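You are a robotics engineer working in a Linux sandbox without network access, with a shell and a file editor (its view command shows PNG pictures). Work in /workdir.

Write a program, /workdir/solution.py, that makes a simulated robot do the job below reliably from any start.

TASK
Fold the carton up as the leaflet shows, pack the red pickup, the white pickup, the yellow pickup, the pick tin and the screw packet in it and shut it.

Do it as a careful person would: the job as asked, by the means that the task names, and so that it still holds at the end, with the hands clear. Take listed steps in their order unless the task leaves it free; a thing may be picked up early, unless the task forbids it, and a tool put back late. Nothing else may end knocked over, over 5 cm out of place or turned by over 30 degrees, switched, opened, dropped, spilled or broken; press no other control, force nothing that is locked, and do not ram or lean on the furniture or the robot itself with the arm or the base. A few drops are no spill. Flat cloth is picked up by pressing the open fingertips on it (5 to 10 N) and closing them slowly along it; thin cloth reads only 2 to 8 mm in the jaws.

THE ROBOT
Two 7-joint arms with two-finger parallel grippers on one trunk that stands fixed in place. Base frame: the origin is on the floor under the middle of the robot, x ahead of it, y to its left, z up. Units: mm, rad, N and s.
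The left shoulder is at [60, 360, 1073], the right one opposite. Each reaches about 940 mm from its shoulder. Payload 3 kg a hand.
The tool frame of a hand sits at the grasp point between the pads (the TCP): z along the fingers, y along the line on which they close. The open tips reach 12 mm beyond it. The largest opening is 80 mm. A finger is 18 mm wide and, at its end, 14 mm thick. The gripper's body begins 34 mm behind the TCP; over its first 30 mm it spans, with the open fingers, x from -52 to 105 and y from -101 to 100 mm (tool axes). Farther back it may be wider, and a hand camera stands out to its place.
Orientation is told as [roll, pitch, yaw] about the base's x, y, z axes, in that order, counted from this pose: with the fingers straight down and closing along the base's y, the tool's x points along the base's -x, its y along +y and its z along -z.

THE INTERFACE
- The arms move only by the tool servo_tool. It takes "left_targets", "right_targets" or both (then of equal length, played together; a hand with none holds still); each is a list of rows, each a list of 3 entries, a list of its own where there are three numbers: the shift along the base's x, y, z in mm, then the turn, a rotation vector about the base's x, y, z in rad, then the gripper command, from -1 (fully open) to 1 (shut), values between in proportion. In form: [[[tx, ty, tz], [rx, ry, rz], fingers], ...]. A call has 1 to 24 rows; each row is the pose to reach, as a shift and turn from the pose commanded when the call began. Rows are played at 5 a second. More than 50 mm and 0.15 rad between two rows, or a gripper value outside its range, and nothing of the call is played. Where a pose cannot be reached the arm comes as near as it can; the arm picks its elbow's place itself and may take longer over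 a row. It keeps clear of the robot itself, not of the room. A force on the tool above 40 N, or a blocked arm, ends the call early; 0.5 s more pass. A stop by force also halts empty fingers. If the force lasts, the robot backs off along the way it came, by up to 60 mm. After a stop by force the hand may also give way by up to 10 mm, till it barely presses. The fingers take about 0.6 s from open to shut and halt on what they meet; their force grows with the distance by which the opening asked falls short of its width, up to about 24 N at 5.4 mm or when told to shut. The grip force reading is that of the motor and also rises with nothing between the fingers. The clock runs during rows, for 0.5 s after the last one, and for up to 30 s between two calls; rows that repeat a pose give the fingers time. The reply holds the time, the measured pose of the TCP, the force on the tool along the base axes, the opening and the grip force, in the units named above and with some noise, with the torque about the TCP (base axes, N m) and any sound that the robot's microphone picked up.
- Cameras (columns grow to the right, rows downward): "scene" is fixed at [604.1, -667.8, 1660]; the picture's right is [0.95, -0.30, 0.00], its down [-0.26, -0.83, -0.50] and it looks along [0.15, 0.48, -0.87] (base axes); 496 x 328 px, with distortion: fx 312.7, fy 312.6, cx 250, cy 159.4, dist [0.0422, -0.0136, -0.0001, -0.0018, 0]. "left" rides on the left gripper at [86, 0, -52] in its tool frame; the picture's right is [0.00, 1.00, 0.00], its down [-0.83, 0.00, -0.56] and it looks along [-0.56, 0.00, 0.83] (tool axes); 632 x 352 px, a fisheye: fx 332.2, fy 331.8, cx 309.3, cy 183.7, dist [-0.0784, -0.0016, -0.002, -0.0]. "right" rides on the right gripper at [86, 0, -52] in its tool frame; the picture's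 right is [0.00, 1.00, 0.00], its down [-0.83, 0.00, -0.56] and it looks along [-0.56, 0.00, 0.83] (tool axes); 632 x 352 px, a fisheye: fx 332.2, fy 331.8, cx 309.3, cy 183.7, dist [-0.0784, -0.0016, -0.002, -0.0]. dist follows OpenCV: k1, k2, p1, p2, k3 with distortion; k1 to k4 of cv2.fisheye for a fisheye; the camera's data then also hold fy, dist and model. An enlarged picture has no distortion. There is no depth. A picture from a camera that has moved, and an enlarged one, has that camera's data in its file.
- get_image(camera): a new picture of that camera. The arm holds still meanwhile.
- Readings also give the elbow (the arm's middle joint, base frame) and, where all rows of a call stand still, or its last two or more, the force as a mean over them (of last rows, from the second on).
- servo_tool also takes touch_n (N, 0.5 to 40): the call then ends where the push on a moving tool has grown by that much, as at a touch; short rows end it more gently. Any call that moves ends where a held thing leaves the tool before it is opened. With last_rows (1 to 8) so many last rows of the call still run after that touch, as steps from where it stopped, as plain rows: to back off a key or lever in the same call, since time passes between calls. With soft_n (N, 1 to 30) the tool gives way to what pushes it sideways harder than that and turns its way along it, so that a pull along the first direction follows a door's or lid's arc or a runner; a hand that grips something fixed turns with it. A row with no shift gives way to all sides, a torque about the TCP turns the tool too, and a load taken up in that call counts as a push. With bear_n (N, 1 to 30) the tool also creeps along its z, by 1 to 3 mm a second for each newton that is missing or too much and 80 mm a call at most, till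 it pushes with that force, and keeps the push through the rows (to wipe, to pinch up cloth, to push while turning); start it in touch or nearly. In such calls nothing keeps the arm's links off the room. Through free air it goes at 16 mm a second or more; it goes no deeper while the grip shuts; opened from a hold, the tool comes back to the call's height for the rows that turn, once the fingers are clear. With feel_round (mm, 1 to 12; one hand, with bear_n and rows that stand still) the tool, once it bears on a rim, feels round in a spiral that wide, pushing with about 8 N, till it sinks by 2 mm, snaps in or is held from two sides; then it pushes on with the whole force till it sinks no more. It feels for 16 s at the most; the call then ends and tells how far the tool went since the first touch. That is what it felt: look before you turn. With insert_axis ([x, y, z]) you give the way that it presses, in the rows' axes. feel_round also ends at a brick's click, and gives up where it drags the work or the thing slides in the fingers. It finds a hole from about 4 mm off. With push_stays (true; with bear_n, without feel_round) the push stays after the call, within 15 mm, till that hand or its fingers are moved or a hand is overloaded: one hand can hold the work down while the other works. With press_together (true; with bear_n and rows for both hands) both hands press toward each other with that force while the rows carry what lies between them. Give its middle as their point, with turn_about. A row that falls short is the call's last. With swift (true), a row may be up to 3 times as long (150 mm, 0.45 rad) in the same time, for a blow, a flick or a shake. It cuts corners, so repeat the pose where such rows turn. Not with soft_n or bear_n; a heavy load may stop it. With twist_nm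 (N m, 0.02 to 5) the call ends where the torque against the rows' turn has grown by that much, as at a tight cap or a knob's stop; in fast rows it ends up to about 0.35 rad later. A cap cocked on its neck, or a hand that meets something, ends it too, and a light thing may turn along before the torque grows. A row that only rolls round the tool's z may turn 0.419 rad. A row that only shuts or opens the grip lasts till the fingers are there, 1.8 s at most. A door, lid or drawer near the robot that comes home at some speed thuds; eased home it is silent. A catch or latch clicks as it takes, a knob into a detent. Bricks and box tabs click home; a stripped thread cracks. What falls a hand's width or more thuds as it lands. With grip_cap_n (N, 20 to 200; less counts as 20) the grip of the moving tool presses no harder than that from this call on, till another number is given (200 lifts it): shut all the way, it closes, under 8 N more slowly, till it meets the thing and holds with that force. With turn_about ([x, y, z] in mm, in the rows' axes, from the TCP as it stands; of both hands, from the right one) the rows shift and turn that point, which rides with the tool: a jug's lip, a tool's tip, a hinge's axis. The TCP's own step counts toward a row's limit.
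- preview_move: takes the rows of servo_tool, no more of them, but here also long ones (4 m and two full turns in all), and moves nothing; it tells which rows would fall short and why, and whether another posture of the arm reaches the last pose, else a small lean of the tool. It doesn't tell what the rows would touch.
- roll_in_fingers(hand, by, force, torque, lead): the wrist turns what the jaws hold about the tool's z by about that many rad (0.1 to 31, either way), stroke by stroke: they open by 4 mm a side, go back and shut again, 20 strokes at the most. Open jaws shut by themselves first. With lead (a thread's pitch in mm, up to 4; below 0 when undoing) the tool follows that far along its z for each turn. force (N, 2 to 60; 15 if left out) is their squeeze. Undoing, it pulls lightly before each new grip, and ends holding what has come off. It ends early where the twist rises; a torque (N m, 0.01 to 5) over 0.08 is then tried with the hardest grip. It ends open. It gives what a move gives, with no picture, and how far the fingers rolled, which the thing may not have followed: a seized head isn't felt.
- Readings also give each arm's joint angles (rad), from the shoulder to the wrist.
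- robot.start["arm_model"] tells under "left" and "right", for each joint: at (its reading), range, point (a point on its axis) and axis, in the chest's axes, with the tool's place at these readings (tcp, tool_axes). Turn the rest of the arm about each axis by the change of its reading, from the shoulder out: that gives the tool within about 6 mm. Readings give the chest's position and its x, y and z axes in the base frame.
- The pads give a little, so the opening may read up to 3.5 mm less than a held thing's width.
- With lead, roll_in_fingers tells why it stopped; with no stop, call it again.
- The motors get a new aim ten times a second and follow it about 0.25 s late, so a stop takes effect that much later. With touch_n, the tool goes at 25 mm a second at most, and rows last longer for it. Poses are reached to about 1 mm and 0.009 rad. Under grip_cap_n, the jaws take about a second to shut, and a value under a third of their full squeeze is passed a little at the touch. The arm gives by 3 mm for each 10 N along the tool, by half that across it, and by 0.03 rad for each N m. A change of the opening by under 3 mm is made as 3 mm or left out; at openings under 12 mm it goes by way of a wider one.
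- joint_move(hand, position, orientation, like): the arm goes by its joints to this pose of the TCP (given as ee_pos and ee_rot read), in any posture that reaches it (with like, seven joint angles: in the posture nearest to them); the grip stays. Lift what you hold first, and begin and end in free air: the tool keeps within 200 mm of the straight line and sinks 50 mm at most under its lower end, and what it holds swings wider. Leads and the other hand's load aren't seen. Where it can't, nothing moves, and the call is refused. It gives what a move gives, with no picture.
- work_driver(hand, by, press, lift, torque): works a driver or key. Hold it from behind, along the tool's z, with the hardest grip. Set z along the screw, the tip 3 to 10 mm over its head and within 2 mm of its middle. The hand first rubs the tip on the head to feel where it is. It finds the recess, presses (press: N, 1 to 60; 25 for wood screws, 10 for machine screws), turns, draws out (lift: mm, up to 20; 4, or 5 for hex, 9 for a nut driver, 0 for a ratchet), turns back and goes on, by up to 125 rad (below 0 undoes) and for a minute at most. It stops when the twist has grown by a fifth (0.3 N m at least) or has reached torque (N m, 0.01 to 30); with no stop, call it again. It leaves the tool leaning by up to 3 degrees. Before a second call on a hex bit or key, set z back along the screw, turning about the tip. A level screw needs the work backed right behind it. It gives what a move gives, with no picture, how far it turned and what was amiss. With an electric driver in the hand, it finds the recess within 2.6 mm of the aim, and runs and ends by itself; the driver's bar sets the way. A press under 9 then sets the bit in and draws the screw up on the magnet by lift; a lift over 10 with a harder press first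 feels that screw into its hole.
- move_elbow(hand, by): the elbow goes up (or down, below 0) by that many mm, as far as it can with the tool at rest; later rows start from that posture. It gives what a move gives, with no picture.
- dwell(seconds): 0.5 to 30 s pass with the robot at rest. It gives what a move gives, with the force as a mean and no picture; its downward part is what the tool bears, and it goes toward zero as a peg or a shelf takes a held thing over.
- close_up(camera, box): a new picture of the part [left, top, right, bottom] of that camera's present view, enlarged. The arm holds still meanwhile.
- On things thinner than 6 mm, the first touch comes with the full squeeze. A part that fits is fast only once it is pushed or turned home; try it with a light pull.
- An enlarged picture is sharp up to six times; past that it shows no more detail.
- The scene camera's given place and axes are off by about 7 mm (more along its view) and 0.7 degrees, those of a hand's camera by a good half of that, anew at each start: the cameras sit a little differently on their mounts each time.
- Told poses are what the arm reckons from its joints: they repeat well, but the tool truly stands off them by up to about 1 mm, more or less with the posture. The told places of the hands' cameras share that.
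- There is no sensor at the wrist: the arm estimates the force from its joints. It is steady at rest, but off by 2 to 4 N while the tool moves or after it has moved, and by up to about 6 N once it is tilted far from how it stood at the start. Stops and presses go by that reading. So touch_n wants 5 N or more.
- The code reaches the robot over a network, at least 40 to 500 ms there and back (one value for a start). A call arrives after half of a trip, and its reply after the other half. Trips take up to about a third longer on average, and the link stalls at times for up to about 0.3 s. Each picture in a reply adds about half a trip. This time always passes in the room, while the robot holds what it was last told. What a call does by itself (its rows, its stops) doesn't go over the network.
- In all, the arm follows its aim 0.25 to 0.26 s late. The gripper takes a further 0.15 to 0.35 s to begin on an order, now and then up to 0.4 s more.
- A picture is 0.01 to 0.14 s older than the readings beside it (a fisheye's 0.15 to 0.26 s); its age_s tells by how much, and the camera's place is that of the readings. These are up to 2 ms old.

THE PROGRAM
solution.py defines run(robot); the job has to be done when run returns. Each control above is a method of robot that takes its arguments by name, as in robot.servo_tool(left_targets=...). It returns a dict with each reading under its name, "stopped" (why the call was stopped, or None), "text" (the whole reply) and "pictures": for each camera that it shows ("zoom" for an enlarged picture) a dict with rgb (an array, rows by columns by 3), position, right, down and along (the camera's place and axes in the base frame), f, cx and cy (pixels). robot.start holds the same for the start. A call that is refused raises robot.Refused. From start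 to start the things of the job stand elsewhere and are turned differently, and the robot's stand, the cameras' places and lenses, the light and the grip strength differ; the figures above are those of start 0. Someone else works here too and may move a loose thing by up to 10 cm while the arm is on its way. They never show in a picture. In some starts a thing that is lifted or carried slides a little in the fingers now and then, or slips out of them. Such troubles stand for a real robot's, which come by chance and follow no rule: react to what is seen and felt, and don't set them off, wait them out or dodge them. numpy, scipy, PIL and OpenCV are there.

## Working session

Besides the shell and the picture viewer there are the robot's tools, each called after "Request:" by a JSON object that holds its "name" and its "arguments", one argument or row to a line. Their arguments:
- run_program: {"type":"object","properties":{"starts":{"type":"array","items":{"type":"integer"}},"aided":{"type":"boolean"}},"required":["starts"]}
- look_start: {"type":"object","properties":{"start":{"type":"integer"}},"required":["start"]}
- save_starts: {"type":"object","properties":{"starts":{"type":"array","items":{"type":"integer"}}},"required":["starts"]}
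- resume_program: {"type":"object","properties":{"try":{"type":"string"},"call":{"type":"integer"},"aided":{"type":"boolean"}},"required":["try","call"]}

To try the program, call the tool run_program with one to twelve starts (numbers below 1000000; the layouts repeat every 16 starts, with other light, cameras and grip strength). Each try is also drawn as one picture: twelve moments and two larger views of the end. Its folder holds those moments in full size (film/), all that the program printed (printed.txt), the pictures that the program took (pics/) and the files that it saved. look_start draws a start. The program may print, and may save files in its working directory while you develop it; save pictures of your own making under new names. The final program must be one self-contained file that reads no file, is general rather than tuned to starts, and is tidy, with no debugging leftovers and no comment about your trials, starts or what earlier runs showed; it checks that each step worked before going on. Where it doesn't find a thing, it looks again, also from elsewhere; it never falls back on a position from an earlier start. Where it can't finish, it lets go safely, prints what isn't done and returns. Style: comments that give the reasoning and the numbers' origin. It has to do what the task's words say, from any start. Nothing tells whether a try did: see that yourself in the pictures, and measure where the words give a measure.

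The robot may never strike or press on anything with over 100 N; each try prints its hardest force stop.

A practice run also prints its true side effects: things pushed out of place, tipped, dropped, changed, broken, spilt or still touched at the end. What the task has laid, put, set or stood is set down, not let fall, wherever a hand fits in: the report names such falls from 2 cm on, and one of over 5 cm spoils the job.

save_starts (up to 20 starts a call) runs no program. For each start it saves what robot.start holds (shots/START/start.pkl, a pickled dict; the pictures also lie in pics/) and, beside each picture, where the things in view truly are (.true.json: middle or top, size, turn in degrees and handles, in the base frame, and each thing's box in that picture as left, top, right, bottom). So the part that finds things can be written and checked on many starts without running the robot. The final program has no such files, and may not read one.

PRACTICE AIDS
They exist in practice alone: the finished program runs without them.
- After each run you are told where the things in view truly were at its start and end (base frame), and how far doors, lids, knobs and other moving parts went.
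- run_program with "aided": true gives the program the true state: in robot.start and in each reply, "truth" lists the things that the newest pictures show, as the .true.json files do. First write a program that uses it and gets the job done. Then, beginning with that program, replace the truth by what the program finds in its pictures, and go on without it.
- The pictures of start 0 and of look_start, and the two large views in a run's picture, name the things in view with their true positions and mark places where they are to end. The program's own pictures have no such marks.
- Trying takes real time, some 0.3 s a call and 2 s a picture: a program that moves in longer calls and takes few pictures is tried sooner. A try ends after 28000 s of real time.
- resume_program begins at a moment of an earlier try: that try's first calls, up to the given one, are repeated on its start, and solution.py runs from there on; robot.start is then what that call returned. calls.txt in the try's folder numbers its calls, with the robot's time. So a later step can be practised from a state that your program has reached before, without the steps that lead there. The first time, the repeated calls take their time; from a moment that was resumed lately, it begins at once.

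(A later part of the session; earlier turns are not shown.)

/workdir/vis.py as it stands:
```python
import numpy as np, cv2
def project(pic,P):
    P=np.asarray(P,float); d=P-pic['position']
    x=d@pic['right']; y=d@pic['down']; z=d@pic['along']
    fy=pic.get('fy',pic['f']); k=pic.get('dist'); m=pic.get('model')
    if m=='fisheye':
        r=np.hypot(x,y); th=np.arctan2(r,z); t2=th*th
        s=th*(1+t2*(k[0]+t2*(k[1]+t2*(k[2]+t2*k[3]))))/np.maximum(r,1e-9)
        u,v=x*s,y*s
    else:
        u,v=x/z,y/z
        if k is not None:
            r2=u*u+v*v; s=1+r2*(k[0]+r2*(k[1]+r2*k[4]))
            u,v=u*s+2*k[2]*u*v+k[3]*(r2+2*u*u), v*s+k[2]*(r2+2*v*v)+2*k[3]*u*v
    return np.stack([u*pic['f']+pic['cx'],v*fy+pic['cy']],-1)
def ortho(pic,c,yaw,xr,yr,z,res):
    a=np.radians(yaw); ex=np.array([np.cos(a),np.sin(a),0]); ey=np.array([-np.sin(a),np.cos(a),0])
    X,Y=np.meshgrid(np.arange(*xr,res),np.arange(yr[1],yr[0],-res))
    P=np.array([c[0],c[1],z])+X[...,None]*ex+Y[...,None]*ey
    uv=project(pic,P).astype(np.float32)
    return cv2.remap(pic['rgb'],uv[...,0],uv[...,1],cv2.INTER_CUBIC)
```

Request:
{"name": "resume_program", "arguments": {
  "try": "044_start15",
  "call": 169,
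  "aided": true
}}

```text
start 15: the program ran to its end; ended at 474 s after 53 calls; force stops 0; side effects: px box front is still touched; px box inner is still touched; px box roll is still touched; picture: runs/045_start15/film.png
truly, at the start (base frame, mm): carton middle [699.0, -320.0, 741.0], turned 163.0 degrees; red pickup middle [829.0, 22.0, 758.0], turned -86.0 degrees; carton inside top [699.0, -321.0, 743.0], turned 163.0 degrees; white pickup middle [771.0, 15.0, 758.0], turned -95.0 degrees; yellow pickup middle [713.0, 7.0, 758.0], turned -88.0 degrees; pick tin middle [640.0, 54.0, 757.0], turned -80.0 degrees; screw packet middle [639.0, -26.0, 757.0], turned -96.0 degrees; grey t-shirt middle [715.0, 306.0, 781.0], its own corners (two of the hem, then the upper outer ends) [[579.0, 350.0, 742.0], [715.0, 324.0, 741.0], [629.0, 229.0, 743.0], [645.0, 384.0, 741.0]], the middle of its top edge [854.0, 297.0, 749.0], 13% lying open; packing board middle [724.0, 13.0, 744.0], turned -90.0 degrees; carton right back ear middle [560.0, -393.0, 741.0], turned to 0.0 degrees (shut 90.0, open 0.0); carton right side middle [593.0, -287.0, 741.0], turned to 0.0 degrees (shut 90.0, open 0.0); carton right lid wing middle [538.0, -501.0, 741.0], turned to 0.0 degrees (shut 90.0, open 0.0); carton right front ear middle [626.0, -179.0, 741.0], turned to -0.0 degrees (shut 90.0, open 0.0); carton back wall middle [666.0, -426.0, 741.0], turned to -0.0 degrees (shut 90.0, open 0.0); carton inner wall middle [748.0, -160.0, 741.0], turned to 0.0 degrees (shut 90.0, open 0.0); carton lid middle [635.0, -527.0, 741.0], turned to -0.0 degrees (shut 90.0, open 0.0)
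truly, at the end (base frame, mm): carton middle [643.0, -199.0, 742.0], turned -179.0 degrees; red pickup middle [829.0, 22.0, 758.0], turned -86.0 degrees; carton inside top [643.0, -201.0, 743.0], turned -179.0 degrees; white pickup middle [771.0, 15.0, 758.0], turned -95.0 degrees; yellow pickup middle [713.0, 7.0, 758.0], turned -88.0 degrees; pick tin middle [640.0, 54.0, 757.0], turned -80.0 degrees; screw packet middle [639.0, -26.0, 757.0], turned -96.0 degrees; carton inner wall middle [642.0, -119.0, 766.0], turned to 88.6 degrees (shut 90.0, open 0.0); carton front wall middle [642.0, -112.0, 766.0], turned to 89.5 degrees (shut 90.0, open 0.0); carton wall top middle [642.0, -116.0, 790.0], turned to 92.0 degrees (shut 90.0, open 0.0); carton right front ear middle [585.0, -116.0, 766.0], turned to 89.6 degrees (shut 90.0, open 0.0); carton right lid wing middle [551.0, -379.0, 840.0], turned to 51.2 degrees (shut 90.0, open 0.0); carton right side middle [557.0, -200.0, 766.0], turned to 90.2 degrees (shut 90.0, open 0.0); carton left side middle [729.0, -198.0, 766.0], turned to 91.2 degrees (shut 90.0, open 0.0); carton lid flap middle [645.0, -433.0, 893.0], turned to 95.2 degrees (shut 90.0, open 0.0); packing board middle [724.0, 13.0, 744.0], turned -90.0 degrees
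truly, parts that move: carton right back ear turns from 90 (shut) to 0 (open) degrees: 0 at the start, 0 to 93 on the way, 92.8 at the end; carton right side turns from 90 (shut) to 0 (open) degrees: 0 at the start, 0 to 90.5 on the way, 90.2 at the end; carton right lid wing turns from 90 (shut) to 0 (open) degrees: 0 at the start, 0 to 92.3 on the way, 51.2 at the end; carton right front ear turns from 90 (shut) to 0 (open) degrees: -0 at the start, -0 to 90.1 on the way, 89.6 at the end; carton back wall turns from 90 (shut) to 0 (open) degrees: -0 at the start, -2.1 to -0 on the way, -2.1 at the end; carton inner wall turns from 90 (shut) to 0 (open) degrees: 0 at the start, 0 to 92.3 on the way, 88.6 at the end; carton lid turns from 90 (shut) to 0 (open) degrees: -0 at the start, -30.3 to 26.7 on the way, 5.8 at the end; carton front wall turns from 90 (shut) to 0 (open) degrees: 89.5 at the start, 89.4 to 90.5 on the way, 89.5 at the end
state from 044_start15
(35, 8) BW32 r e[-1.1 0.3 -1.1] F[1 -1 -1] w0 L=14 LF=95 | 640 -197 744 y-180 t2
(55, 8) BW52 r e[0.0 0.3 -0.4] F[-0 -0 0] w0 L=13 LF=95 | 640 -197 744 y-180 t2
(75, 10) BW74 r e[-0.8 -0.2 -0.3] F[1 -3 1] w0 L=12 LF=95 | 640 -197 743 y-180 t1
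(88, 14) BW91 r e[-1.3 0.7 0.3] F[0 -2 3] w0 L=11 LF=95 | 640 -197 742 y-180 t1
(90, 28) BW91 r e[-0.5 0.3 -0.9] F[0 -3 3] w0 L=27 LF=95 | 639 -197 743 y-180 t1
rest BW41 r e[-0.8 1.0 -0.4] F[-0 0 3] w0 L=10 LF=95 | 639 -197 742 y180 t0
clamp l e[2.6 -2.0 13.5] F[-4 4 22] w9 L=10 LF=95 | 641 -199 742 y180 t1
grip r e[-0.8 0.4 0.8] F[-0 -1 3] w2 L=10 LF=95 | 641 -200 741 y180 t0
130 BW62 r e[2.1 -4.5 5.3] F[6 -7 11] w10 LLW=79 L=-21 LF=95 | 634 -202 741 y176 t0
rest BW39 r e[-0.6 1.9 -0.4] F[-1 2 -0] w20 LLW=44 LF=95 | 637 -201 742 y178 t0
pre BW63 r e[-0.3 0.6 -0.3] F[0 -1 -0] w52 LLW=45 L=2 LF=95 | 639 -201 743 y178 t1
90 r e[0.8 0.6 -0.1] F[4 0 1] w41 LLW=53 L=4 LF=95 | 638 -201 742 y178 t1
120 r e[1.5 0.4 1.0] F[5 -1 2] w30 LLW=59 L=5 LF=95 | 631 -204 742 y174 t0
158 r e[1.8 -0.4 2.9] F[6 -2 5] w14 LLW=63 L=9 LF=95 | 625 -203 741 y170 t0
rest BW40 r e[-0.2 1.5 0.4] F[-1 1 -0] w44 LLW=44 LF=95 | 627 -201 742 y171 t0
grip r e[-0.7 0.1 0.1] F[0 1 2] w2 LLW=44 LF=95 | 630 -200 742 y172 t0
130 BW33 r e[-1.5 -1.4 1.4] F[-4 -3 5] w6 LLW=44 L=3 LF=116 RLW=85 | 633 -199 741 y174 t0
rest BW33 r e[-1.1 0.4 0.5] F[-2 1 0] w20 LLW=44 L=3 LF=95 RLW=47 | 634 -199 741 y174 t0
pre BW56 r e[-0.9 -0.3 -0.2] F[-1 -1 0] w52 LLW=44 L=2 LF=95 RLW=47 | 635 -199 742 y175 t0
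90 r e[-0.8 -0.2 0.2] F[-3 0 -0] w41 LLW=44 L=3 LF=95 RLW=65 | 638 -200 742 y177 t0
120 r e[-1.0 -0.0 0.2] F[-4 -1 1] w29 LLW=44 L=4 LF=95 RLW=76 | 641 -200 742 y179 t0
158 r e[-0.8 -0.0 1.2] F[-4 -1 4] w14 LLW=44 L=6 LF=95 RLW=92 | 642 -199 741 y-180 t0
rest BW50 r e[-0.6 0.5 0.4] F[-1 0 0] w44 LLW=44 L=6 LF=95 RLW=51 | 643 -199 742 y-179 t0
```

```bash
cd /workdir; ls; cat lib0.py; cat mk.sh
```

```text
coll.py
dev.py
dry.py
kin.py
lib0.py
m.py
m2.py
m3.py
m4.py
m5.py
m6.py
m7.py
mk.sh
model.py
mont.py
p1.py
p2.py
p3.py
pics
pr.sh
runs
shots
solution.py
start0
v
vis.py
import json, time, pickle, math
import numpy as np, cv2
from scipy.spatial.transform import Rotation as Rot
R0=np.diag([-1.,1.,-1.])
def rot_of(rpy): return Rot.from_euler('xyz',rpy).as_matrix()@R0
def rpy_of(R): return Rot.from_matrix(R@R0).as_euler('xyz')
def rv(v): return Rot.from_rotvec(v).as_matrix()
def vr(R): return Rot.from_matrix(R).as_rotvec()
def Rz(d): return rv([0,0,math.radians(d)])
def Ry(d): return rv([0,math.radians(d),0])
def Rx(d): return rv([math.radians(d),0,0])
def sin(d): return math.sin(math.radians(d))
def cos(d): return math.cos(math.radians(d))
def A(*a): return np.array(a,float)
L,Rt='left','right'
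class Bot:
    def __init__(s,robot):
        s.r=robot; s.last=robot.start; s.p={}; s.R={}; s.g={}; s.truth={}
        for h in('left','right'):
            s.sync(h); w=s.last[h+'_grip_width']; s.g[h]=1 if w<1 else max(-1,1-w/40)
        s.note(robot.start); s.log={}
        import glob
        for f in sorted(glob.glob('/workdir/runs/*/state.pkl'),reverse=True) if s.last['clock']>0 else []:
            try: d=pickle.load(open(f,'rb'))
            except Exception: continue
            k0=s.key(); ds=lambda k:abs(k[0]-k0[0])*2+np.linalg.norm(np.array(k[1:])-k0[1:])
            k=min(d,key=ds) if d else None
            if k and ds(k)<4: s.p,s.R,s.g,tr=d[k]; s.truth={**tr,**s.truth}; print('state from',f[14:-10]); break
        else: print('NO STATE')
    def key(s): return (s.last['clock'],tuple(s.last['left_ee_pos']),tuple(s.last['right_ee_pos']))
    def save(s):
        s.log[s.key()]=(dict(s.p),dict(s.R),dict(s.g),dict(s.truth)); pickle.dump(s.log,open('state.pkl','wb'))
    def note(s,r):
        if "clock" in r: s.last=r
        s.clicks=getattr(s,'clicks',0)+str(r.get('heard','')).count('click')
        for t in r.get('truth') or []: s.truth[t['name']]=t
        return r
    def sync(s,h):
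        s.p[h]=np.array(s.last[h+'_ee_pos'],float); s.R[h]=rot_of(s.last[h+'_ee_rot'])
    def play(s,paths,v=40,w=0.12,**kw):
        """paths: hand -> list of (p,R,g), equal length"""
        cur={h:(s.p[h],s.R[h],s.g[h]) for h in paths}; rows={h:[] for h in paths}
        for i in range(len(next(iter(paths.values())))):
            nx={}
            for h in paths:
                p,R,g=(list(paths[h][i])+[None,None])[:3]
                nx[h]=(cur[h][0] if p is None else np.array(p,float),cur[h][1] if R is None else R,cur[h][2] if g is None else g)
            d={h:nx[h][0]-cur[h][0] for h in paths}; a={h:vr(nx[h][1]@cur[h][1].T) for h in paths}
            n=max(1,max(int(np.ceil(max(np.linalg.norm(d[h])/v,np.linalg.norm(a[h])/w)-1e-6)) for h in paths))
            for h in paths: rows[h]+=[(cur[h][0]+d[h]*k/n,rv(a[h]*k/n)@cur[h][1],nx[h][2]) for k in range(1,n+1)]
            cur=nx
        N=len(rows[h]); i=0
        while i<N:
            m=min(24,N-i)
            for h in paths:
                while m>1 and max(np.linalg.norm(vr(R@s.R[h].T)) for p,R,g in rows[h][i:i+m])>2.6: m-=1
            r=s.note(s.r.servo_tool(**{h+'_targets':[[list(p-s.p[h]),list(vr(R@s.R[h].T)),float(g)] for p,R,g in rows[h][i:i+m]] for h in paths},**kw)); i+=m
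            for h in paths: s.p[h],s.R[h],s.g[h]=rows[h][i-1]
            if r['stopped']:
                print('   stopped:',r['stopped'][:200])
                for h in paths: s.sync(h)
                s.save()
                if 'limit' in r['stopped'] and not getattr(s,'bear',0): raise SystemExit('force')
                return r
            ex=[l for l in r['text'].split('\n') if not l.startswith(('clock','left_','right_','chest','left joints','right joints','stops so far'))]
            if ex:
                print('   note:',str(ex)[:220])
                if 'out of reach' in r['text'] or 'short by' in r['text']:
                    for h in paths: s.sync(h)
                    s.save(); raise SystemError('short')
            s.save()
        return r
    def go(s,h,p=None,R=None,g=None,**kw): return s.play({h:[(p,R,g)]},**kw)
    def look(s,c): r=s.note(s.r.get_image(camera=c)); s.save(); return r['pictures'][c]

def low(R,w=0):
    """offset of the lowest fingertip corner(s) from the TCP"""
    P=np.array([R@A(x,y*(w/2+13.6),12.6) for x in(-9,9) for y in(-1,1)])
    return P[P[:,2]<P[:,2].min()+.3].mean(0)
def ori(yaw,lx=0,ly=0):
    """fingers down, turned by yaw, the wrist leaning lx degrees toward +x and ly toward +y"""
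    return rv(np.radians([-ly,lx,0]))@Rz(yaw)@R0
#!/bin/bash
# usage: mk.sh START < body
cd /workdir; cat lib0.py vis.py model.py dev.py p1.py p2.py p3.py > solution.py
echo "SC=pickle.load(open('/workdir/shots/$1/start.pkl','rb'))['pictures']['scene']" >> solution.py
cat >> solution.py
```

```bash
cd /workdir; cat p1.py; cat p2.py | head -150
```

```text
SH={L:A(60,360,0),Rt:A(60,-360,0)}
UP=A(0,0,1)
def unit(v): return v/np.linalg.norm(v)
def corner(R,toward,w=0):
    """offset from the TCP of the fingertip corner that leads in a direction"""
    P=np.array([R@A(x,y*(w/2+13.6),12.6) for x in(-9,9) for y in(-1,1)]); s=P@toward
    return P[s>s.max()-.3].mean(0)
def hold(b,h,q,R,w,F,rise=15):
    p=q-corner(R,-UP,w)
    b.go(h,A(*p[:2],max(p[2]+rise,b.p[h][2])),R,G(w)); b.go(h,p+UP*5,v=30)
    d=F*.6; o=unit((p-SH[h])*A(1,1,0))*.25
    b.go(h,p-(UP+o)*d,v=2); s2(b,h,'hold')
def free(b,h,dz=70):
    r=b.last; p=A(*r[h+'_ee_pos']); b.play({h:[(p,),(p+UP*4,)]},v=5); b.go(h,p+UP*dz)
def d2(u,phi): return u*cos(phi)+UP*sin(phi)
def arc(H,u,Lf,R,phi,s,pre):
    lean=math.degrees(math.asin(R[:,2]@u))
    q=H+UP*1.5+Lf*d2(u,phi)-s*d2(u,max(phi,90+lean))+1.5*d2(u,phi-90)
    q=q+(d2(u,phi+90) if phi>90 else -u)*pre
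    return q-corner(R,-u-.5*UP)
def lift(b,h,H,u,Lf,R,f1,pre,s=0,f0=0):
    p=arc(H,u,Lf,R,f0,s,-6)
    b.go(h,p+UP*70,R,1); b.go(h,p+UP*6,v=30); b.go(h,p-UP*.9,v=1.5)
    b.play({h:[(arc(H,u,Lf,R,f0,s+.7,pre),),(None,),(None,)]},v=2); s2(b,h,'push')
    b.play({h:[(arc(H,u,Lf,R,x,s+max(0,x-25)*.12,pre*min(1,1.3-x/90)),) for x in np.linspace(f0,f1,10)[1:]]},v=2.5); s2(b,h,f'{f1:.0f}')
    b.go(h,b.p[h]+u*30+UP*5,v=6); b.go(h,b.p[h]+UP*50); s2(b,h,'rest')
def over(b,h,H,u,Lf,R,f0,f1):
    p=arc(H,u,Lf,R,f0,9,-8)
    b.go(h,p+UP*60,R,1); b.go(h,p,v=20)
    b.play({h:[(arc(H,u,Lf,R,x,9,2),) for x in np.linspace(f0,f1,14)]},v=5); b.note(b.r.dwell(seconds=3)); s2(b,h,f'{f1:.0f}')
    b.play({h:[(arc(H,u,Lf,R,x,9,0),) for x in np.linspace(f1,f1-75,6)]},v=10)
    b.go(h,b.p[h]+UP*50+u*5); s2(b,h,'rest')
def view(b):
    c,C,W=frame(b) if b.truth.get('carton') else (A(720,-200,740),0,0)
    b.go(Rt,A(c[0]+30,c[1],960),ori(0,10,0)); b.look(Rt); return frame(b)
def shove(b,P,n,goal,R):
    """two open fingers on the edge point P (carton frame), pushing along n till the carton stands at goal with yaw 0"""
    c,C,W=frame(b)
    def at(c,C,back=0):
        Q=C@R; o=corner(Q,C@n-.5*UP,80); o[2]=corner(Q,-UP,80)[2]
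        return c+C@(P-n*back)+UP*.5-o,Q
    p,Q=at(c,C,12)
    b.go(Rt,p+UP*70,Q,-1); b.go(Rt,p+UP*6,v=30); b.go(Rt,p,v=2); b.go(Rt,at(c,C)[0],v=5)
    b.play({Rt:[at(A(*goal,740),np.eye(3))]},v=8,w=.03)
    b.go(Rt,b.p[Rt]-8*n+UP*70); s2(b,Rt,'shoved')
def sides(b,F=146):
    c,C,W=frame(b); X=C[:,0]
    hold(b,L,W(-35,70,3),C@ori(-90,-8,18),0,22)
    c,C,W=frame(b)
    lift(b,Rt,W(86.5,62,0),X,49,C@ori(180,0,-15),62,9)
    free(b,L,30)
    b.go(Rt,W(125,20,110),C@ori(90,0,-15),1)
    hold(b,L,W(0,160,3),C@ori(-90,0,8),80,22)
    for sg,n in((1,'left'),(-1,'right')):
        b.go(Rt,W(sg*125,40,110),C@ori(90,0,-15),1); b.look(Rt)
        c,C,W=frame(b)
        over(b,Rt,W(sg*86.5,55,0),sg*C[:,0],49,C@ori(90,0,-15),b.truth[f'carton {n} side']['now'],F)
def ear(b,h,R,sg,fy,F,z):
    c,C,W=frame(b)
    d=lambda t:C@A(-sg*sin(t),fy*cos(t),0)
    lo=corner(R,-UP)[2]
    P=np.array([R@A(x,y,zz) for x in(-9,9) for y in(-13.6,13.6) for zz in(-5,12.6)])
    def at(t,pre=0):
        n=d(t+90); k=np.exp(P@n/1.5); o=(P*k[:,None]).sum(0)/k.sum(); o=o+n*((P@n).max()-o@n)
        p=W(sg*91,fy*83,0)+d(t)*np.interp(t,[40,90,140],[45,33,38])+n*(pre-1.5)-o; p[2]=740+z+np.interp(t,[40,100],[-8,4])-lo; return p
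    b.go(h,at(0,-14)+UP*(70-z),R,1); b.go(h,at(0,-14),v=20)
    b.play({h:[(at(t),) for t in np.linspace(0,80,11)]},v=7); s2(b,h,'80')
    b.play({h:[(at(t),) for t in np.linspace(80,F,9)]},v=7)
    b.note(b.r.dwell(seconds=3)); s2(b,h,'dw')
    b.play({h:[(at(t),) for t in np.linspace(F,62,7)]},v=10); b.go(h,b.p[h]+UP*(70-z)); s2(b,h,'rest')
def toward(h,q,yaw,least=0):
    """fingers down, the wrist leaning to the shoulder as far as the reach asks"""
    d=(SH[h]-q)*A(1,1,0); r=np.linalg.norm(d); lean=max(least,np.interp(r,[775,820,855,880],[0,15,30,45]))
    return ori(yaw,*(d[:2]/r*lean))
def chain(b): return [b.truth['carton '+n]['now'] for n in('front wall','wall top','inner wall')]
def chain_lift(b):
    c,C,W=frame(b); x=-5; h=L; R=C@ori(-90)
    def at(y,z): return W(x,y,z)-R@A(-9,0,12.6)
    b.go(h,at(193,70),R,1); b.go(h,at(193,6),v=30); b.go(h,at(193,-1),v=1.5)
    b.play({h:[(at(189-7,-.7),),(None,),(None,)]},v=2); s2(b,h,'push')
    pol=lambda a,r:(86.5+r*cos(a),r*sin(a)-.7)
    b.go(h,at(*pol(5,95.5)),v=1.5)
    b.play({h:[(at(*pol(*k)),) for k in [(10,95.5),(20,95.5),(30,95),(40,94),(50,93),(60,91),(70,89),(76,88)]]},v=4); s2(b,h,'up')
    b.play({h:[(at(*pol(66,100)),),(at(*pol(50,125)),)]},v=8); s2(b,h,'rest')
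def roll(b):
    c,C,W=frame(b); x=-55; h=L; w=40
    R=C@ori(-90,-11,10); Y=C[:,1]
    def at(y,z,R,w,k=(0,6.8)): return W(x,y,z)-R@A(k[0],-w/2-k[1],12.6),R,G(w)
    def under(a):
        t=np.cumsum(a); e=lambda t:A(cos(t),sin(t))
        return A(86.5,1.5)+49.5*e(t[0])+6*e(t[1])+49*e(t[2])+1.5*e(t[2]-90)-10*e(max(t[2],90))+A(9,-1)
    a0=chain(b); y,z=under(a0)
    b.go(h,*at(y+10,z+50,R,w)); b.go(h,*at(y+10,z,R,w),v=20)
    path=[under(a) for a in [a0]+[a for a in((35,22,8),(49,30,10),(60,30,10),(70,30,8),(80,28,8),(87,28,8)) if sum(a)>sum(a0)+5]]
    b.play({h:[at(*k,R,w) for k in path]},v=5); s2(b,h,'curl')
    for y,z in ((67,77),(66,66),(66,57),(66,49)):
        b.go(h,*at(y,z,R,w),v=4); s2(b,h,f'{z}')
    K=(9,13.6); print(R@A(9,0,0)); x=-62
    b.play({h:[at(60,50,R,w,K),at(43,52,R,w,K)]},v=4); s2(b,h,'slide')
    free(b,Rt,20); b.go(Rt,W(20,-120,150)); s2(b,h,'alone'); 
    Rs=[C@ori(-90*(1-t),-11+3*t,10*(1-t)**2) for t in np.linspace(0,1,10)]
    b.play({h:[at(43,52,Q,w,K) for Q in Rs]},v=8,w=.1); s2(b,h,'pivot'); R=C@ori(0,-5); x=-53
    for y,z,w in ((49,43,40),(49,35,40),(51,28,33),(55,22,28),(55,14,28)):
        b.go(h,*at(y,z,R,w),v=3); s2(b,h,f'{z}')
    p=at(72,11,R,9)[0]
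    b.play({h:[(p,R,1),(p,),(p,),(p,),(p,)]},v=3); s2(b,h,'shut')
    for a in (-7,5,-7):
        if b.last['left_grip_width']<11: break
        b.go(h,p,rv(C[:,0]*math.radians(a))@R,w=.03); b.go(h,p,R,w=.03); s2(b,h,f'roll {a}')
    b.go(h,at(72,-3,R,9)[0],v=2); s2(b,h,f'press')
    b.go(h,g=G(13)); s2(b,h,'ease')
    for z in (-7,):
        b.go(h,at(72,z,R,9)[0],v=2); s2(b,h,f'press {z}')
    b.go(h,p,v=4); b.go(h,p,g=G(40)); b.go(h,p+UP*70); s2(b,h,'open')
def turn(b,yaw1,pivot):
    c,C,W=frame(b); h=Rt; y0=math.degrees(math.atan2(C[1,0],C[0,0])); y0=(y0+90)%360-90
    P=A(0,-90,0); q0=W(*P); q1=A(*pivot,740)
    def at(t):
        Q=Rz(y0+(yaw1-y0)*t); q=q0+(q1-q0)*t-A(25,0,0)*sin(180*t)
        return q+Q@(A(87,-30,38)-P),Q@ori(-90)
    p,R=at(0)
    b.go(h,p+UP*60,R,G(35)); b.go(h,p,v=20); b.go(h,p,g=1); s2(b,h,'pinch')
    b.play({h:[at(t) for t in np.linspace(0,1,19)]},w=.1); s2(b,h,'turned')
    b.go(h,g=G(35)); b.go(h,b.p[h]+UP*70)
def wings(b,F=158):
    c,C,W=frame(b); X=-C[:,0]; D=C@Rz(180)
    hold(b,L,W(35,-262,3),D@ori(-90,-8,18),0,22,60)
    b.go(Rt,W(-125,-220,110),D@ori(135,0,-10),1); b.go(Rt,R=D@ori(180,0,-15))
    c,C,W=frame(b)
    lift(b,Rt,W(-82,-254,0),X,40,D@ori(180,0,-15),62,9)
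    free(b,L,30)
    b.go(Rt,W(-125,-180,110),D@ori(90,0,-4),1)
    hold(b,L,W(0,-290,3),D@ori(-90,0,14),80,22)
    for sg,n in((-1,'right'),(1,'left')):
        b.go(Rt,W(sg*115,-196,110),D@ori(90,0,-4),1); b.look(Rt)
        c,C,W=frame(b)
        over(b,Rt,W(sg*82,-200,0),sg*C[:,0],40,D@ori(90,0,-4),b.truth[f'carton {n} lid wing']['now'],F)
def flap(b,F=140):
    c,C,W=frame(b); D=C@Rz(180); u=-C[:,1]
    free(b,L,70); b.go(L,W(0,-350,90),D@ori(-90),1)
    hold(b,Rt,W(0,-175,3),D@ori(90,0,-3),80,22,60)
    c,C,W=frame(b)
    lift(b,L,W(25,-298,0),u,42,D@ori(-90),62,8)
    b.look(L)
    over(b,L,W(25,-298,0),u,42,D@ori(-90,-4,12),b.truth['carton lid flap']['now'],F)
    free(b,Rt,70)
```

```bash
cd /workdir; cat p3.py; cat dev.py; cat model.py; cat vis.py; cat dry.py
```

```text
EX=A(1,0,0)
def e3(t): return A(0,-cos(t),sin(t))
def lidpt(bw,l,s): return A(0,-86.5,1.5)+49.5*e3(bw)+s*e3(bw+l)
def tool(z,y): return np.array([np.cross(y,z),y,z]).T
def clamp(b,x=-20,F=24):
    c,C,W=frame(b); R=C@ori(0); p=W(x,83.5,7.9+12.6)
    b.go(L,A(*p[:2],max(b.p[L][2],810)),R,G(30)); b.go(L,p+UP*6,v=15); b.go(L,g=G(13)); b.go(L,p-UP*F*.6,v=2); b.go(L,g=1); s2(b,L,'clamp')
def drag(b,to):
    c,C,W=frame(b); R=C@ori(0,-5); q=A(-50,83.5,27)
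    b.go(L,W(*q)+UP*45,R,G(30)); b.go(L,W(*q),v=15); b.go(L,g=1)
    b.go(L,A(*to,740)+q,ori(0,-5),v=15); s2(b,L,'dragged'); b.go(L,g=G(30)); b.go(L,b.p[L]+A(25,0,3),ori(0,-15)); b.go(L,g=1)
def tilter(b):
    c,C,W=frame(b); p0,R0_=b.p[L],b.R[L]; E=W(0,88,0); X=C[:,0]
    return lambda a:(E+rv(-X*math.radians(a))@(p0-E),rv(-X*math.radians(a))@R0_,1)
def take_flap(b):
    c,C,W=frame(b); tilt=tilter(b)
    b.play({L:[tilt(a) for a in(5,10,15,20)]},w=.04)
    R=C@ori(0,0,-60); p=W(25,-310,124)
    b.go(Rt,p+A(0,-70,60),R,-1); b.go(Rt,p+A(0,-70,0)); b.go(Rt,p,v=15); b.go(Rt,g=1); s2(b,Rt,'grip')
    def at(bw,l,lf): return W(*(lidpt(bw,l,162)+34*e3(bw+l+lf)+25*EX)),C@ori(0,0,bw+l+lf-90),1
    k0=(8,8,24); b.play({L:[tilt(0)],Rt:[at(*k0)]},v=8,w=.04); s2(b,Rt,'flat')
    for k in ((3,3,90),(3,3,124)): b.play({Rt:[at(*x) for x in np.linspace(k0,k,7)]},v=15); k0=k; s2(b,Rt,f'{k} BW{bw(b)}')
    b.note(b.r.dwell(seconds=3))
    b.play({Rt:[at(*x) for x in np.linspace(k0,(0,2,68),7)]},v=15)
    b.go(Rt,g=G(20)); b.go(Rt,b.p[Rt]-b.R[Rt][:,2]*50); s2(b,Rt,'rest')
    over(b,Rt,W(0,-298,0),-C[:,1],42,C@ori(90),58,163)
def fork(b,h,H,u,n,R,r,t0,t1,gap=12,hold=3):
    """finger A folds the panel about the hinge through H (fingertip level) from u toward n; finger B backs the other panel"""
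    def at(t,back=0):
        d=u*cos(t)+n*sin(t); m=-u*sin(t)+n*cos(t)
        K=d*r-m*(1.5+back); ku,kn=K@u,K@n-13.6*np.interp(t,[80,100],[1,0])
        w=kn+1.5+np.interp(t,[100,125],[gap,0])
        return H+u*(ku+9*(1-abs(R[:,2]@u)))+n*(kn-w/2)-R[:,2]*12.6,R,G(w)
    p,_,g=at(t0,6); b.go(h,p-R[:,2]*60,R,g); b.go(h,p,v=20)
    b.play({h:[at(t) for t in np.linspace(t0,125,9)]},v=6); s2(b,h,'125')
    b.play({h:[at(t) for t in np.linspace(125,t1,5)[1:]]},v=4)
    b.note(b.r.dwell(seconds=hold)); s2(b,h,'dw')
    b.play({h:[at(t) for t in np.linspace(t1,80,7)[1:]]},v=8); b.go(h,b.p[h]-R[:,2]*60); s2(b,h,'rest')
def bw(b):
    T=b.truth; c,C,W=frame(b); q=C.T@(A(*T['carton lid']['centre'])-c); l=T['carton lid']['now']
    return round(min(np.arange(-10,100),key=lambda a:np.linalg.norm(lidpt(a,l,81)-q)))
def lid_up(b):
    c,C,W=frame(b); tilt=tilter(b); R=C@ori(90,0,-45); o=R@A(-9,0,12.6)
    at=lambda y,z:(W(20,y,z)-o,R,1)
    b.go(Rt,*at(-360,110)); b.go(Rt,*at(-360,60))
    b.play({L:[tilt(a) for a in(5,10,15,20)]},w=.04); b.go(Rt,*at(-266,85),v=20); s2(b,Rt,'under')
    b.play({L:[tilt(0)],Rt:[at(-252,100)]},v=8,w=.04); s2(b,Rt,f'flat BW{bw(b)}')
def back_up(b):
    c,C,W=frame(b); R=C@ori(90,0,-45); o=R@A(-9,0,12.6)
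    at=lambda q:(W(*q+20*EX)-o,R,1)
    for k in((35,8),(55,8),(75,10),(88,14),(90,28)):
        b.go(Rt,*at(lidpt(*k,145)-1.5*e3(sum(k)+90)),v=12); s2(b,Rt,f'{k} BW{bw(b)}')
    b.note(b.r.dwell(seconds=3)); b.look('scene')
    b.play({Rt:[at(lidpt(*k,145)) for k in((85,10),(65,5),(45,3),(28,3))]},v=20); s2(b,Rt,f'rest BW{bw(b)}')
    b.go(Rt,b.p[Rt]-R[:,2]*50); b.go(Rt,b.p[Rt]+UP*110)
def press(b,F=26):
    c,C,W=frame(b); p=W(-10,83.5,7.9+12.6)
    b.go(L,g=G(20)); b.go(L,p+UP*8,C@ori(0),v=5); b.go(L,g=G(13)); b.go(L,p-UP*F*.6,v=2); b.go(L,g=1); s2(b,L,'clamp')
def lid_frame(b):
    c,C,W=frame(b); a=bw(b); l=b.truth['carton lid']['now']; t=a+l
    return C,t,C@e3(t),C@e3(t+90),(lambda x,s:W(*(lidpt(a,l,s)+x*EX)))
def wing(b,sg):
    C,t,e,n,P=lid_frame(b); u=sg*C[:,0]; H=P(sg*82,131); h=Rt
    def at(a,r=33): return H+(u*cos(a)+n*sin(a))*r+e*12.6,C@ori(90-sg*(90-a),0,t-90)
    p,R=at(0); b.go(h,p+e*70,R,G(60)); b.go(h,p,v=20); b.go(h,g=1); s2(b,h,'grip')
    b.play({h:[at(a) for a in np.linspace(0,130,14)]},w=.1); b.note(b.r.dwell(seconds=2)); s2(b,h,f'130 BW{bw(b)}')
    b.play({h:[at(a) for a in np.linspace(130,72,7)]},w=.1); b.go(h,g=G(20)); b.go(h,b.p[h]+e*60); s2(b,h,f'rest BW{bw(b)}')
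def wing2(b,sg,F=158):
    c,C,W=frame(b); u=sg*C[:,0]; h=Rt; a0=bw(b); t0=a0+b.truth['carton lid']['now']
    def at(a,t,back=0):
        r=np.interp(a,[70,120],[35,30])
        PA=r*A(cos(a),sin(a))+(1.5+back)*A(sin(a),-cos(a)); PB=A(min(-20,PA[0]),-1.5)
        d=PA-PB; w=np.linalg.norm(d); al=math.degrees(math.atan2(*d))
        M=(PA+PB)/2+9*A(cos(al),-sin(al)); a1=a0+(t-t0)*.6
        return W(*(lidpt(a1,t-a1,143)+sg*82*EX))+u*M[0]+C@e3(t+90)*M[1],C@ori(90+sg*(90-al),0,t-90),G(w)
    p,R,g=at(60,t0-8,4); b.go(h,p-R[:,2]*50,R,g); b.go(h,p,v=20); t=t0+25
    b.go(h,*at(60,t,4),v=15); s2(b,h,f'pre BW{bw(b)}')
    for k in((60,90),(90,120),(120,F)): b.play({h:[at(a,t) for a in np.linspace(*k,5)[1:]]},v=5); s2(b,h,f'{k[1]}')
    b.note(b.r.dwell(seconds=3))
    b.play({h:[at(130,t),at(110,t),at(85,t,3),at(85,t0,3)]},v=12); b.go(h,b.p[h]-b.R[h][:,2]*50); s2(b,h,f'rest BW{bw(b)}')
SHOW=[]
def ang(b,*names):
    sh=lambda n:''.join(w[0] for w in n.split()[1:]).upper()
    return ' '.join("%s=%.0f"%(sh(n),t["now"]) for n,t in sorted(b.truth.items()) if 'now' in t and (abs(t['now'])>1) and (not SHOW or sh(n) in SHOW))+" | %d %d %d y%d t%d"%(*b.truth['carton']['centre'],b.truth['carton']['yaw'],b.truth['carton']['tilt'])
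def st(b,hs,tag=''):
    r=b.last
    if isinstance(hs,str): hs=[hs]
    print(tag,r['clock'],*[f"{h[0]}{r[h+'_ee_pos']} e{(np.array(r[h+'_ee_pos'])-b.p[h]).round(1).tolist()} F{r[h+'_contact_force']} w{r[h+'_grip_width']}" for h in hs],ang(b) if b.truth else '')
def G(w): return 1-w/40
def frame(b):
    T=b.truth; c=np.array(T['carton']['centre'],float); c[2]=740
    yaw=(T['carton']['yaw']%360)-180
    C=Rz(yaw)
    return c,C,(lambda x,y,z: c+C@np.array([x,y,z],float))
def zoom(b,q,half=200):
    sc=b.r.start['pictures']['scene'] if 'scene' in b.r.start.get('pictures',{}) else SC
    u,v=project(sc,q); k=sc['f']*half/np.linalg.norm(q-sc['position'])
    box=[max(0,u-1.5*k),max(0,v-k),min(496,u+1.5*k),min(328,v+k)]
    return b.note(b.r.close_up(camera='scene',box=[int(x) for x in box]))
def sc_pose(H,u,side,a,tau,w,press):
    """scissor pose: holder finger's outer corner at u=-a on the panel; tau tilt (deg); side=+1: tool y along u"""
    t=tau+math.degrees(0.03*press*(w/2+13.6)/1000)*0
    z=A(0,0,1); ey=u*cos(t)+z*sin(t); ez=u*sin(t)-z*cos(t)
    R=np.array([np.cross(side*ey,ez),side*ey,ez]).T
    p=H-u*a+z*(3-press*0.62)+ey*(w/2+13.6)-ez*12.6
    rad=p-A(60,-360,0); rad[2]=0; p=p-rad/np.linalg.norm(rad)*press*0.62*0.25
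    return p,R,G(w)
def sc_solve(a,Lf,phi,s):
    E=A(Lf*cos(phi)+1.5*sin(phi)+a,Lf*sin(phi)-1.5*cos(phi)-1.5); D=np.linalg.norm(E)
    tau=math.degrees(math.atan2(E[1],E[0])-math.asin(s/D))
    return tau,math.sqrt(D*D-s*s)-13.6
def s2(b,h,tag=''):
    r=b.last; f=lambda v,n=0:' '.join(f'%.{n}f'%x for x in v)
    print(tag,f"{h[0]} e[{f(np.array(r[h+'_ee_pos'])-b.p[h],1)}] F[{f(r[h+'_contact_force'])}] w{r[h+'_grip_width']:.0f}",ang(b) if b.truth else '')
# Carton frame: origin under the middle of the base, +y to the front wall, z up.
def _panels():
    def sym(*p): return list(p)+[(-x,y) for x,y in p[::-1]]
    P={'base':(None,None,None,sym((86.5,-86.5),(86.5,86.5))),
       'front':('base',(0,86.5),(0,1),sym((86.5,86.5),(86.5,136))),
       'top':('front',(0,136),(0,1),sym((83,136),(83,142))),
       'inner':('top',(0,142),(0,1),sym((83,142),(80.5,189),(66,189),(66,192),(30,192),(30,189))),
       'back':('base',(0,-86.5),(0,-1),sym((86.5,-136),(86.5,-86.5))),
       'lid':('back',(0,-136),(0,-1),sym((82,-298),(82,-136))),
       'flap':('lid',(0,-298),(0,-1),sym((66,-340),(76,-298)))}
    for s in (1,-1):
        m=lambda *p:[(s*x,y) for x,y in p][::s]
        P['side',s]=('base',(s*86.5,0),(s,0),m((86.5,-83),(135.5,-83),(135.5,83),(86.5,83)))
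        P['ear',s,1]=(('side',s),(0,83),(0,1),m((89,83),(133.5,83),(133.5,122),(124,141),(89,141)))
        P['ear',s,-1]=(('side',s),(0,-83),(0,-1),m((89,-141),(124,-141),(133.5,-122),(133.5,-83),(89,-83)))
        P['wing',s]=('lid',(s*82,0),(s,0),m((82,-292),(122,-277),(122,-188),(101,-155),(92,-146),(82,-143)))
    return P
PANELS=_panels()
def fold(angles):
    """Per panel (R, t) that takes its flat points to the folded carton's frame."""
    T={}
    for n,(parent,at,out,_) in PANELS.items():
        if parent is None: T[n]=(np.eye(3),np.zeros(3)); continue
        R,t=T[parent]; h=A(*at,1.5); Q=rv(A(out[1],-out[0],0)*math.radians(angles.get(n,0)))
        T[n]=(R@Q,t+R@(h-Q@h))
    return T
import numpy as np, cv2
def project(pic,P):
    P=np.asarray(P,float); d=P-pic['position']
    x=d@pic['right']; y=d@pic['down']; z=d@pic['along']
    fy=pic.get('fy',pic['f']); k=pic.get('dist'); m=pic.get('model')
    if m=='fisheye':
        r=np.hypot(x,y); th=np.arctan2(r,z); t2=th*th
        s=th*(1+t2*(k[0]+t2*(k[1]+t2*(k[2]+t2*k[3]))))/np.maximum(r,1e-9)
        u,v=x*s,y*s
    else:
        u,v=x/z,y/z
        if k is not None:
            r2=u*u+v*v; s=1+r2*(k[0]+r2*(k[1]+r2*k[4]))
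            u,v=u*s+2*k[2]*u*v+k[3]*(r2+2*u*u), v*s+k[2]*(r2+2*v*v)+2*k[3]*u*v
    return np.stack([u*pic['f']+pic['cx'],v*fy+pic['cy']],-1)
def ortho(pic,c,yaw,xr,yr,z,res):
    a=np.radians(yaw); ex=np.array([np.cos(a),np.sin(a),0]); ey=np.array([-np.sin(a),np.cos(a),0])
    X,Y=np.meshgrid(np.arange(*xr,res),np.arange(yr[1],yr[0],-res))
    P=np.array([c[0],c[1],z])+X[...,None]*ex+Y[...,None]*ey
    uv=project(pic,P).astype(np.float32)
    return cv2.remap(pic['rgb'],uv[...,0],uv[...,1],cv2.INTER_CUBIC)
"""dry.py RUN CALL: play solution.py on a kinematic stand-in from a saved state (catches typos, reach, arm-arm)"""
import sys,glob,pickle,os,io,contextlib,runpy,numpy as np
from coll import *
run=glob.glob(f'runs/{int(sys.argv[1]):03d}_*')[0]; st=run.split('start')[1]
t=float(open(run+'/calls.txt').read().split('\n')[int(sys.argv[2])-1].split()[1])
best=None
for f in sorted(glob.glob(f'runs/*start{st}/state.pkl')):
    if f.split('/')[1]>run.split('/')[1]: continue
    for k,v in pickle.load(open(f,'rb')).items():
        if best is None or abs(k[0]-t)<=abs(best[0][0]-t)+.05: best=(k,v)
k,(P,R,Gp,T)=best
if len(sys.argv)>3:
    x,y,a=map(float,sys.argv[3].split(',')); T['carton']={**T['carton'],'centre':[x,y,741],'yaw':a}
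    for n in('lid flap','right lid wing','left lid wing'): T['carton '+n]={'name':'carton '+n,'now':20,'centre':[0,0,0]}
S=pickle.load(open(f'/workdir/shots/{int(st)%16}/start.pkl','rb'))
class Mock:
    class Refused(Exception): pass
    def __init__(s):
        s.p=dict(P); s.R=dict(R); s.g=dict(Gp); s.t=k[0]; s.n=0; s.q={h:ikp(K,s.p[h],s.R[h])[0] for h,K in((L,KL),(Rt,KR))}
        s.start={**S,**s.rep()}; s.start['left_ee_pos']=list(k[1]); s.start['right_ee_pos']=list(k[2])
    def rep(s,**kw):
        r={'clock':s.t,'stopped':None,'text':'','truth':list(T.values()),'pictures':S['pictures']}
        for h in(L,Rt): r.update({h+'_ee_pos':list(s.p[h]),h+'_ee_rot':list(rpy_of(s.R[h])),h+'_grip_width':40*(1-s.g[h]),h+'_contact_force':[0,0,0],h+'_grasp_force':0,h+'_wrist_torque':[0,0,0]})
        return r
    def servo_tool(s,**kw):
        s.n+=1; rows={h:kw[h+'_targets'] for h in(L,Rt) if h+'_targets' in kw}; p0,R0_=dict(s.p),dict(s.R); worst=(99,); err=0; N=len(next(iter(rows.values())))
        for i in range(N):
            for h in rows:
                d,a,s.g[h]=rows[h][i]; s.p[h]=p0[h]+d; s.R[h]=rv(a)@R0_[h]
                s.q[h],e=(KL if h==L else KR).ik(s.p[h],s.R[h],s.q[h],30)
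                if e>err: err,eh,ep=e,h,s.p[h].round()
            if i%2==0 or i==N-1: worst=min(worst,clear(s.q[L],40*(1-s.g[L]),s.q[Rt],40*(1-s.g[Rt])))
        s.t+=N*.2+.6
        if err>1.5: print(f'call {s.n}: {eh} short {err:.0f} at {ep} q4 {s.q[eh][3]:.2f} q7 {s.q[eh][6]:.2f}',file=sys.stderr)
        if worst[0]<35: print(f'call {s.n}: clearance {worst} L{s.p[L].round()} R{s.p[Rt].round()}',file=sys.stderr)
        return s.rep()
    def __getattr__(s,n):
        def f(**kw): s.n+=1; return s.rep()
        return f
os.makedirs('/tmp/dry',exist_ok=True); os.chdir('/tmp/dry'); m=Mock()
with contextlib.redirect_stdout(io.StringIO()): runpy.run_path('/workdir/solution.py')['run'](m)
print('dry ok',m.n,'calls',round(m.t-k[0]),'s')
```

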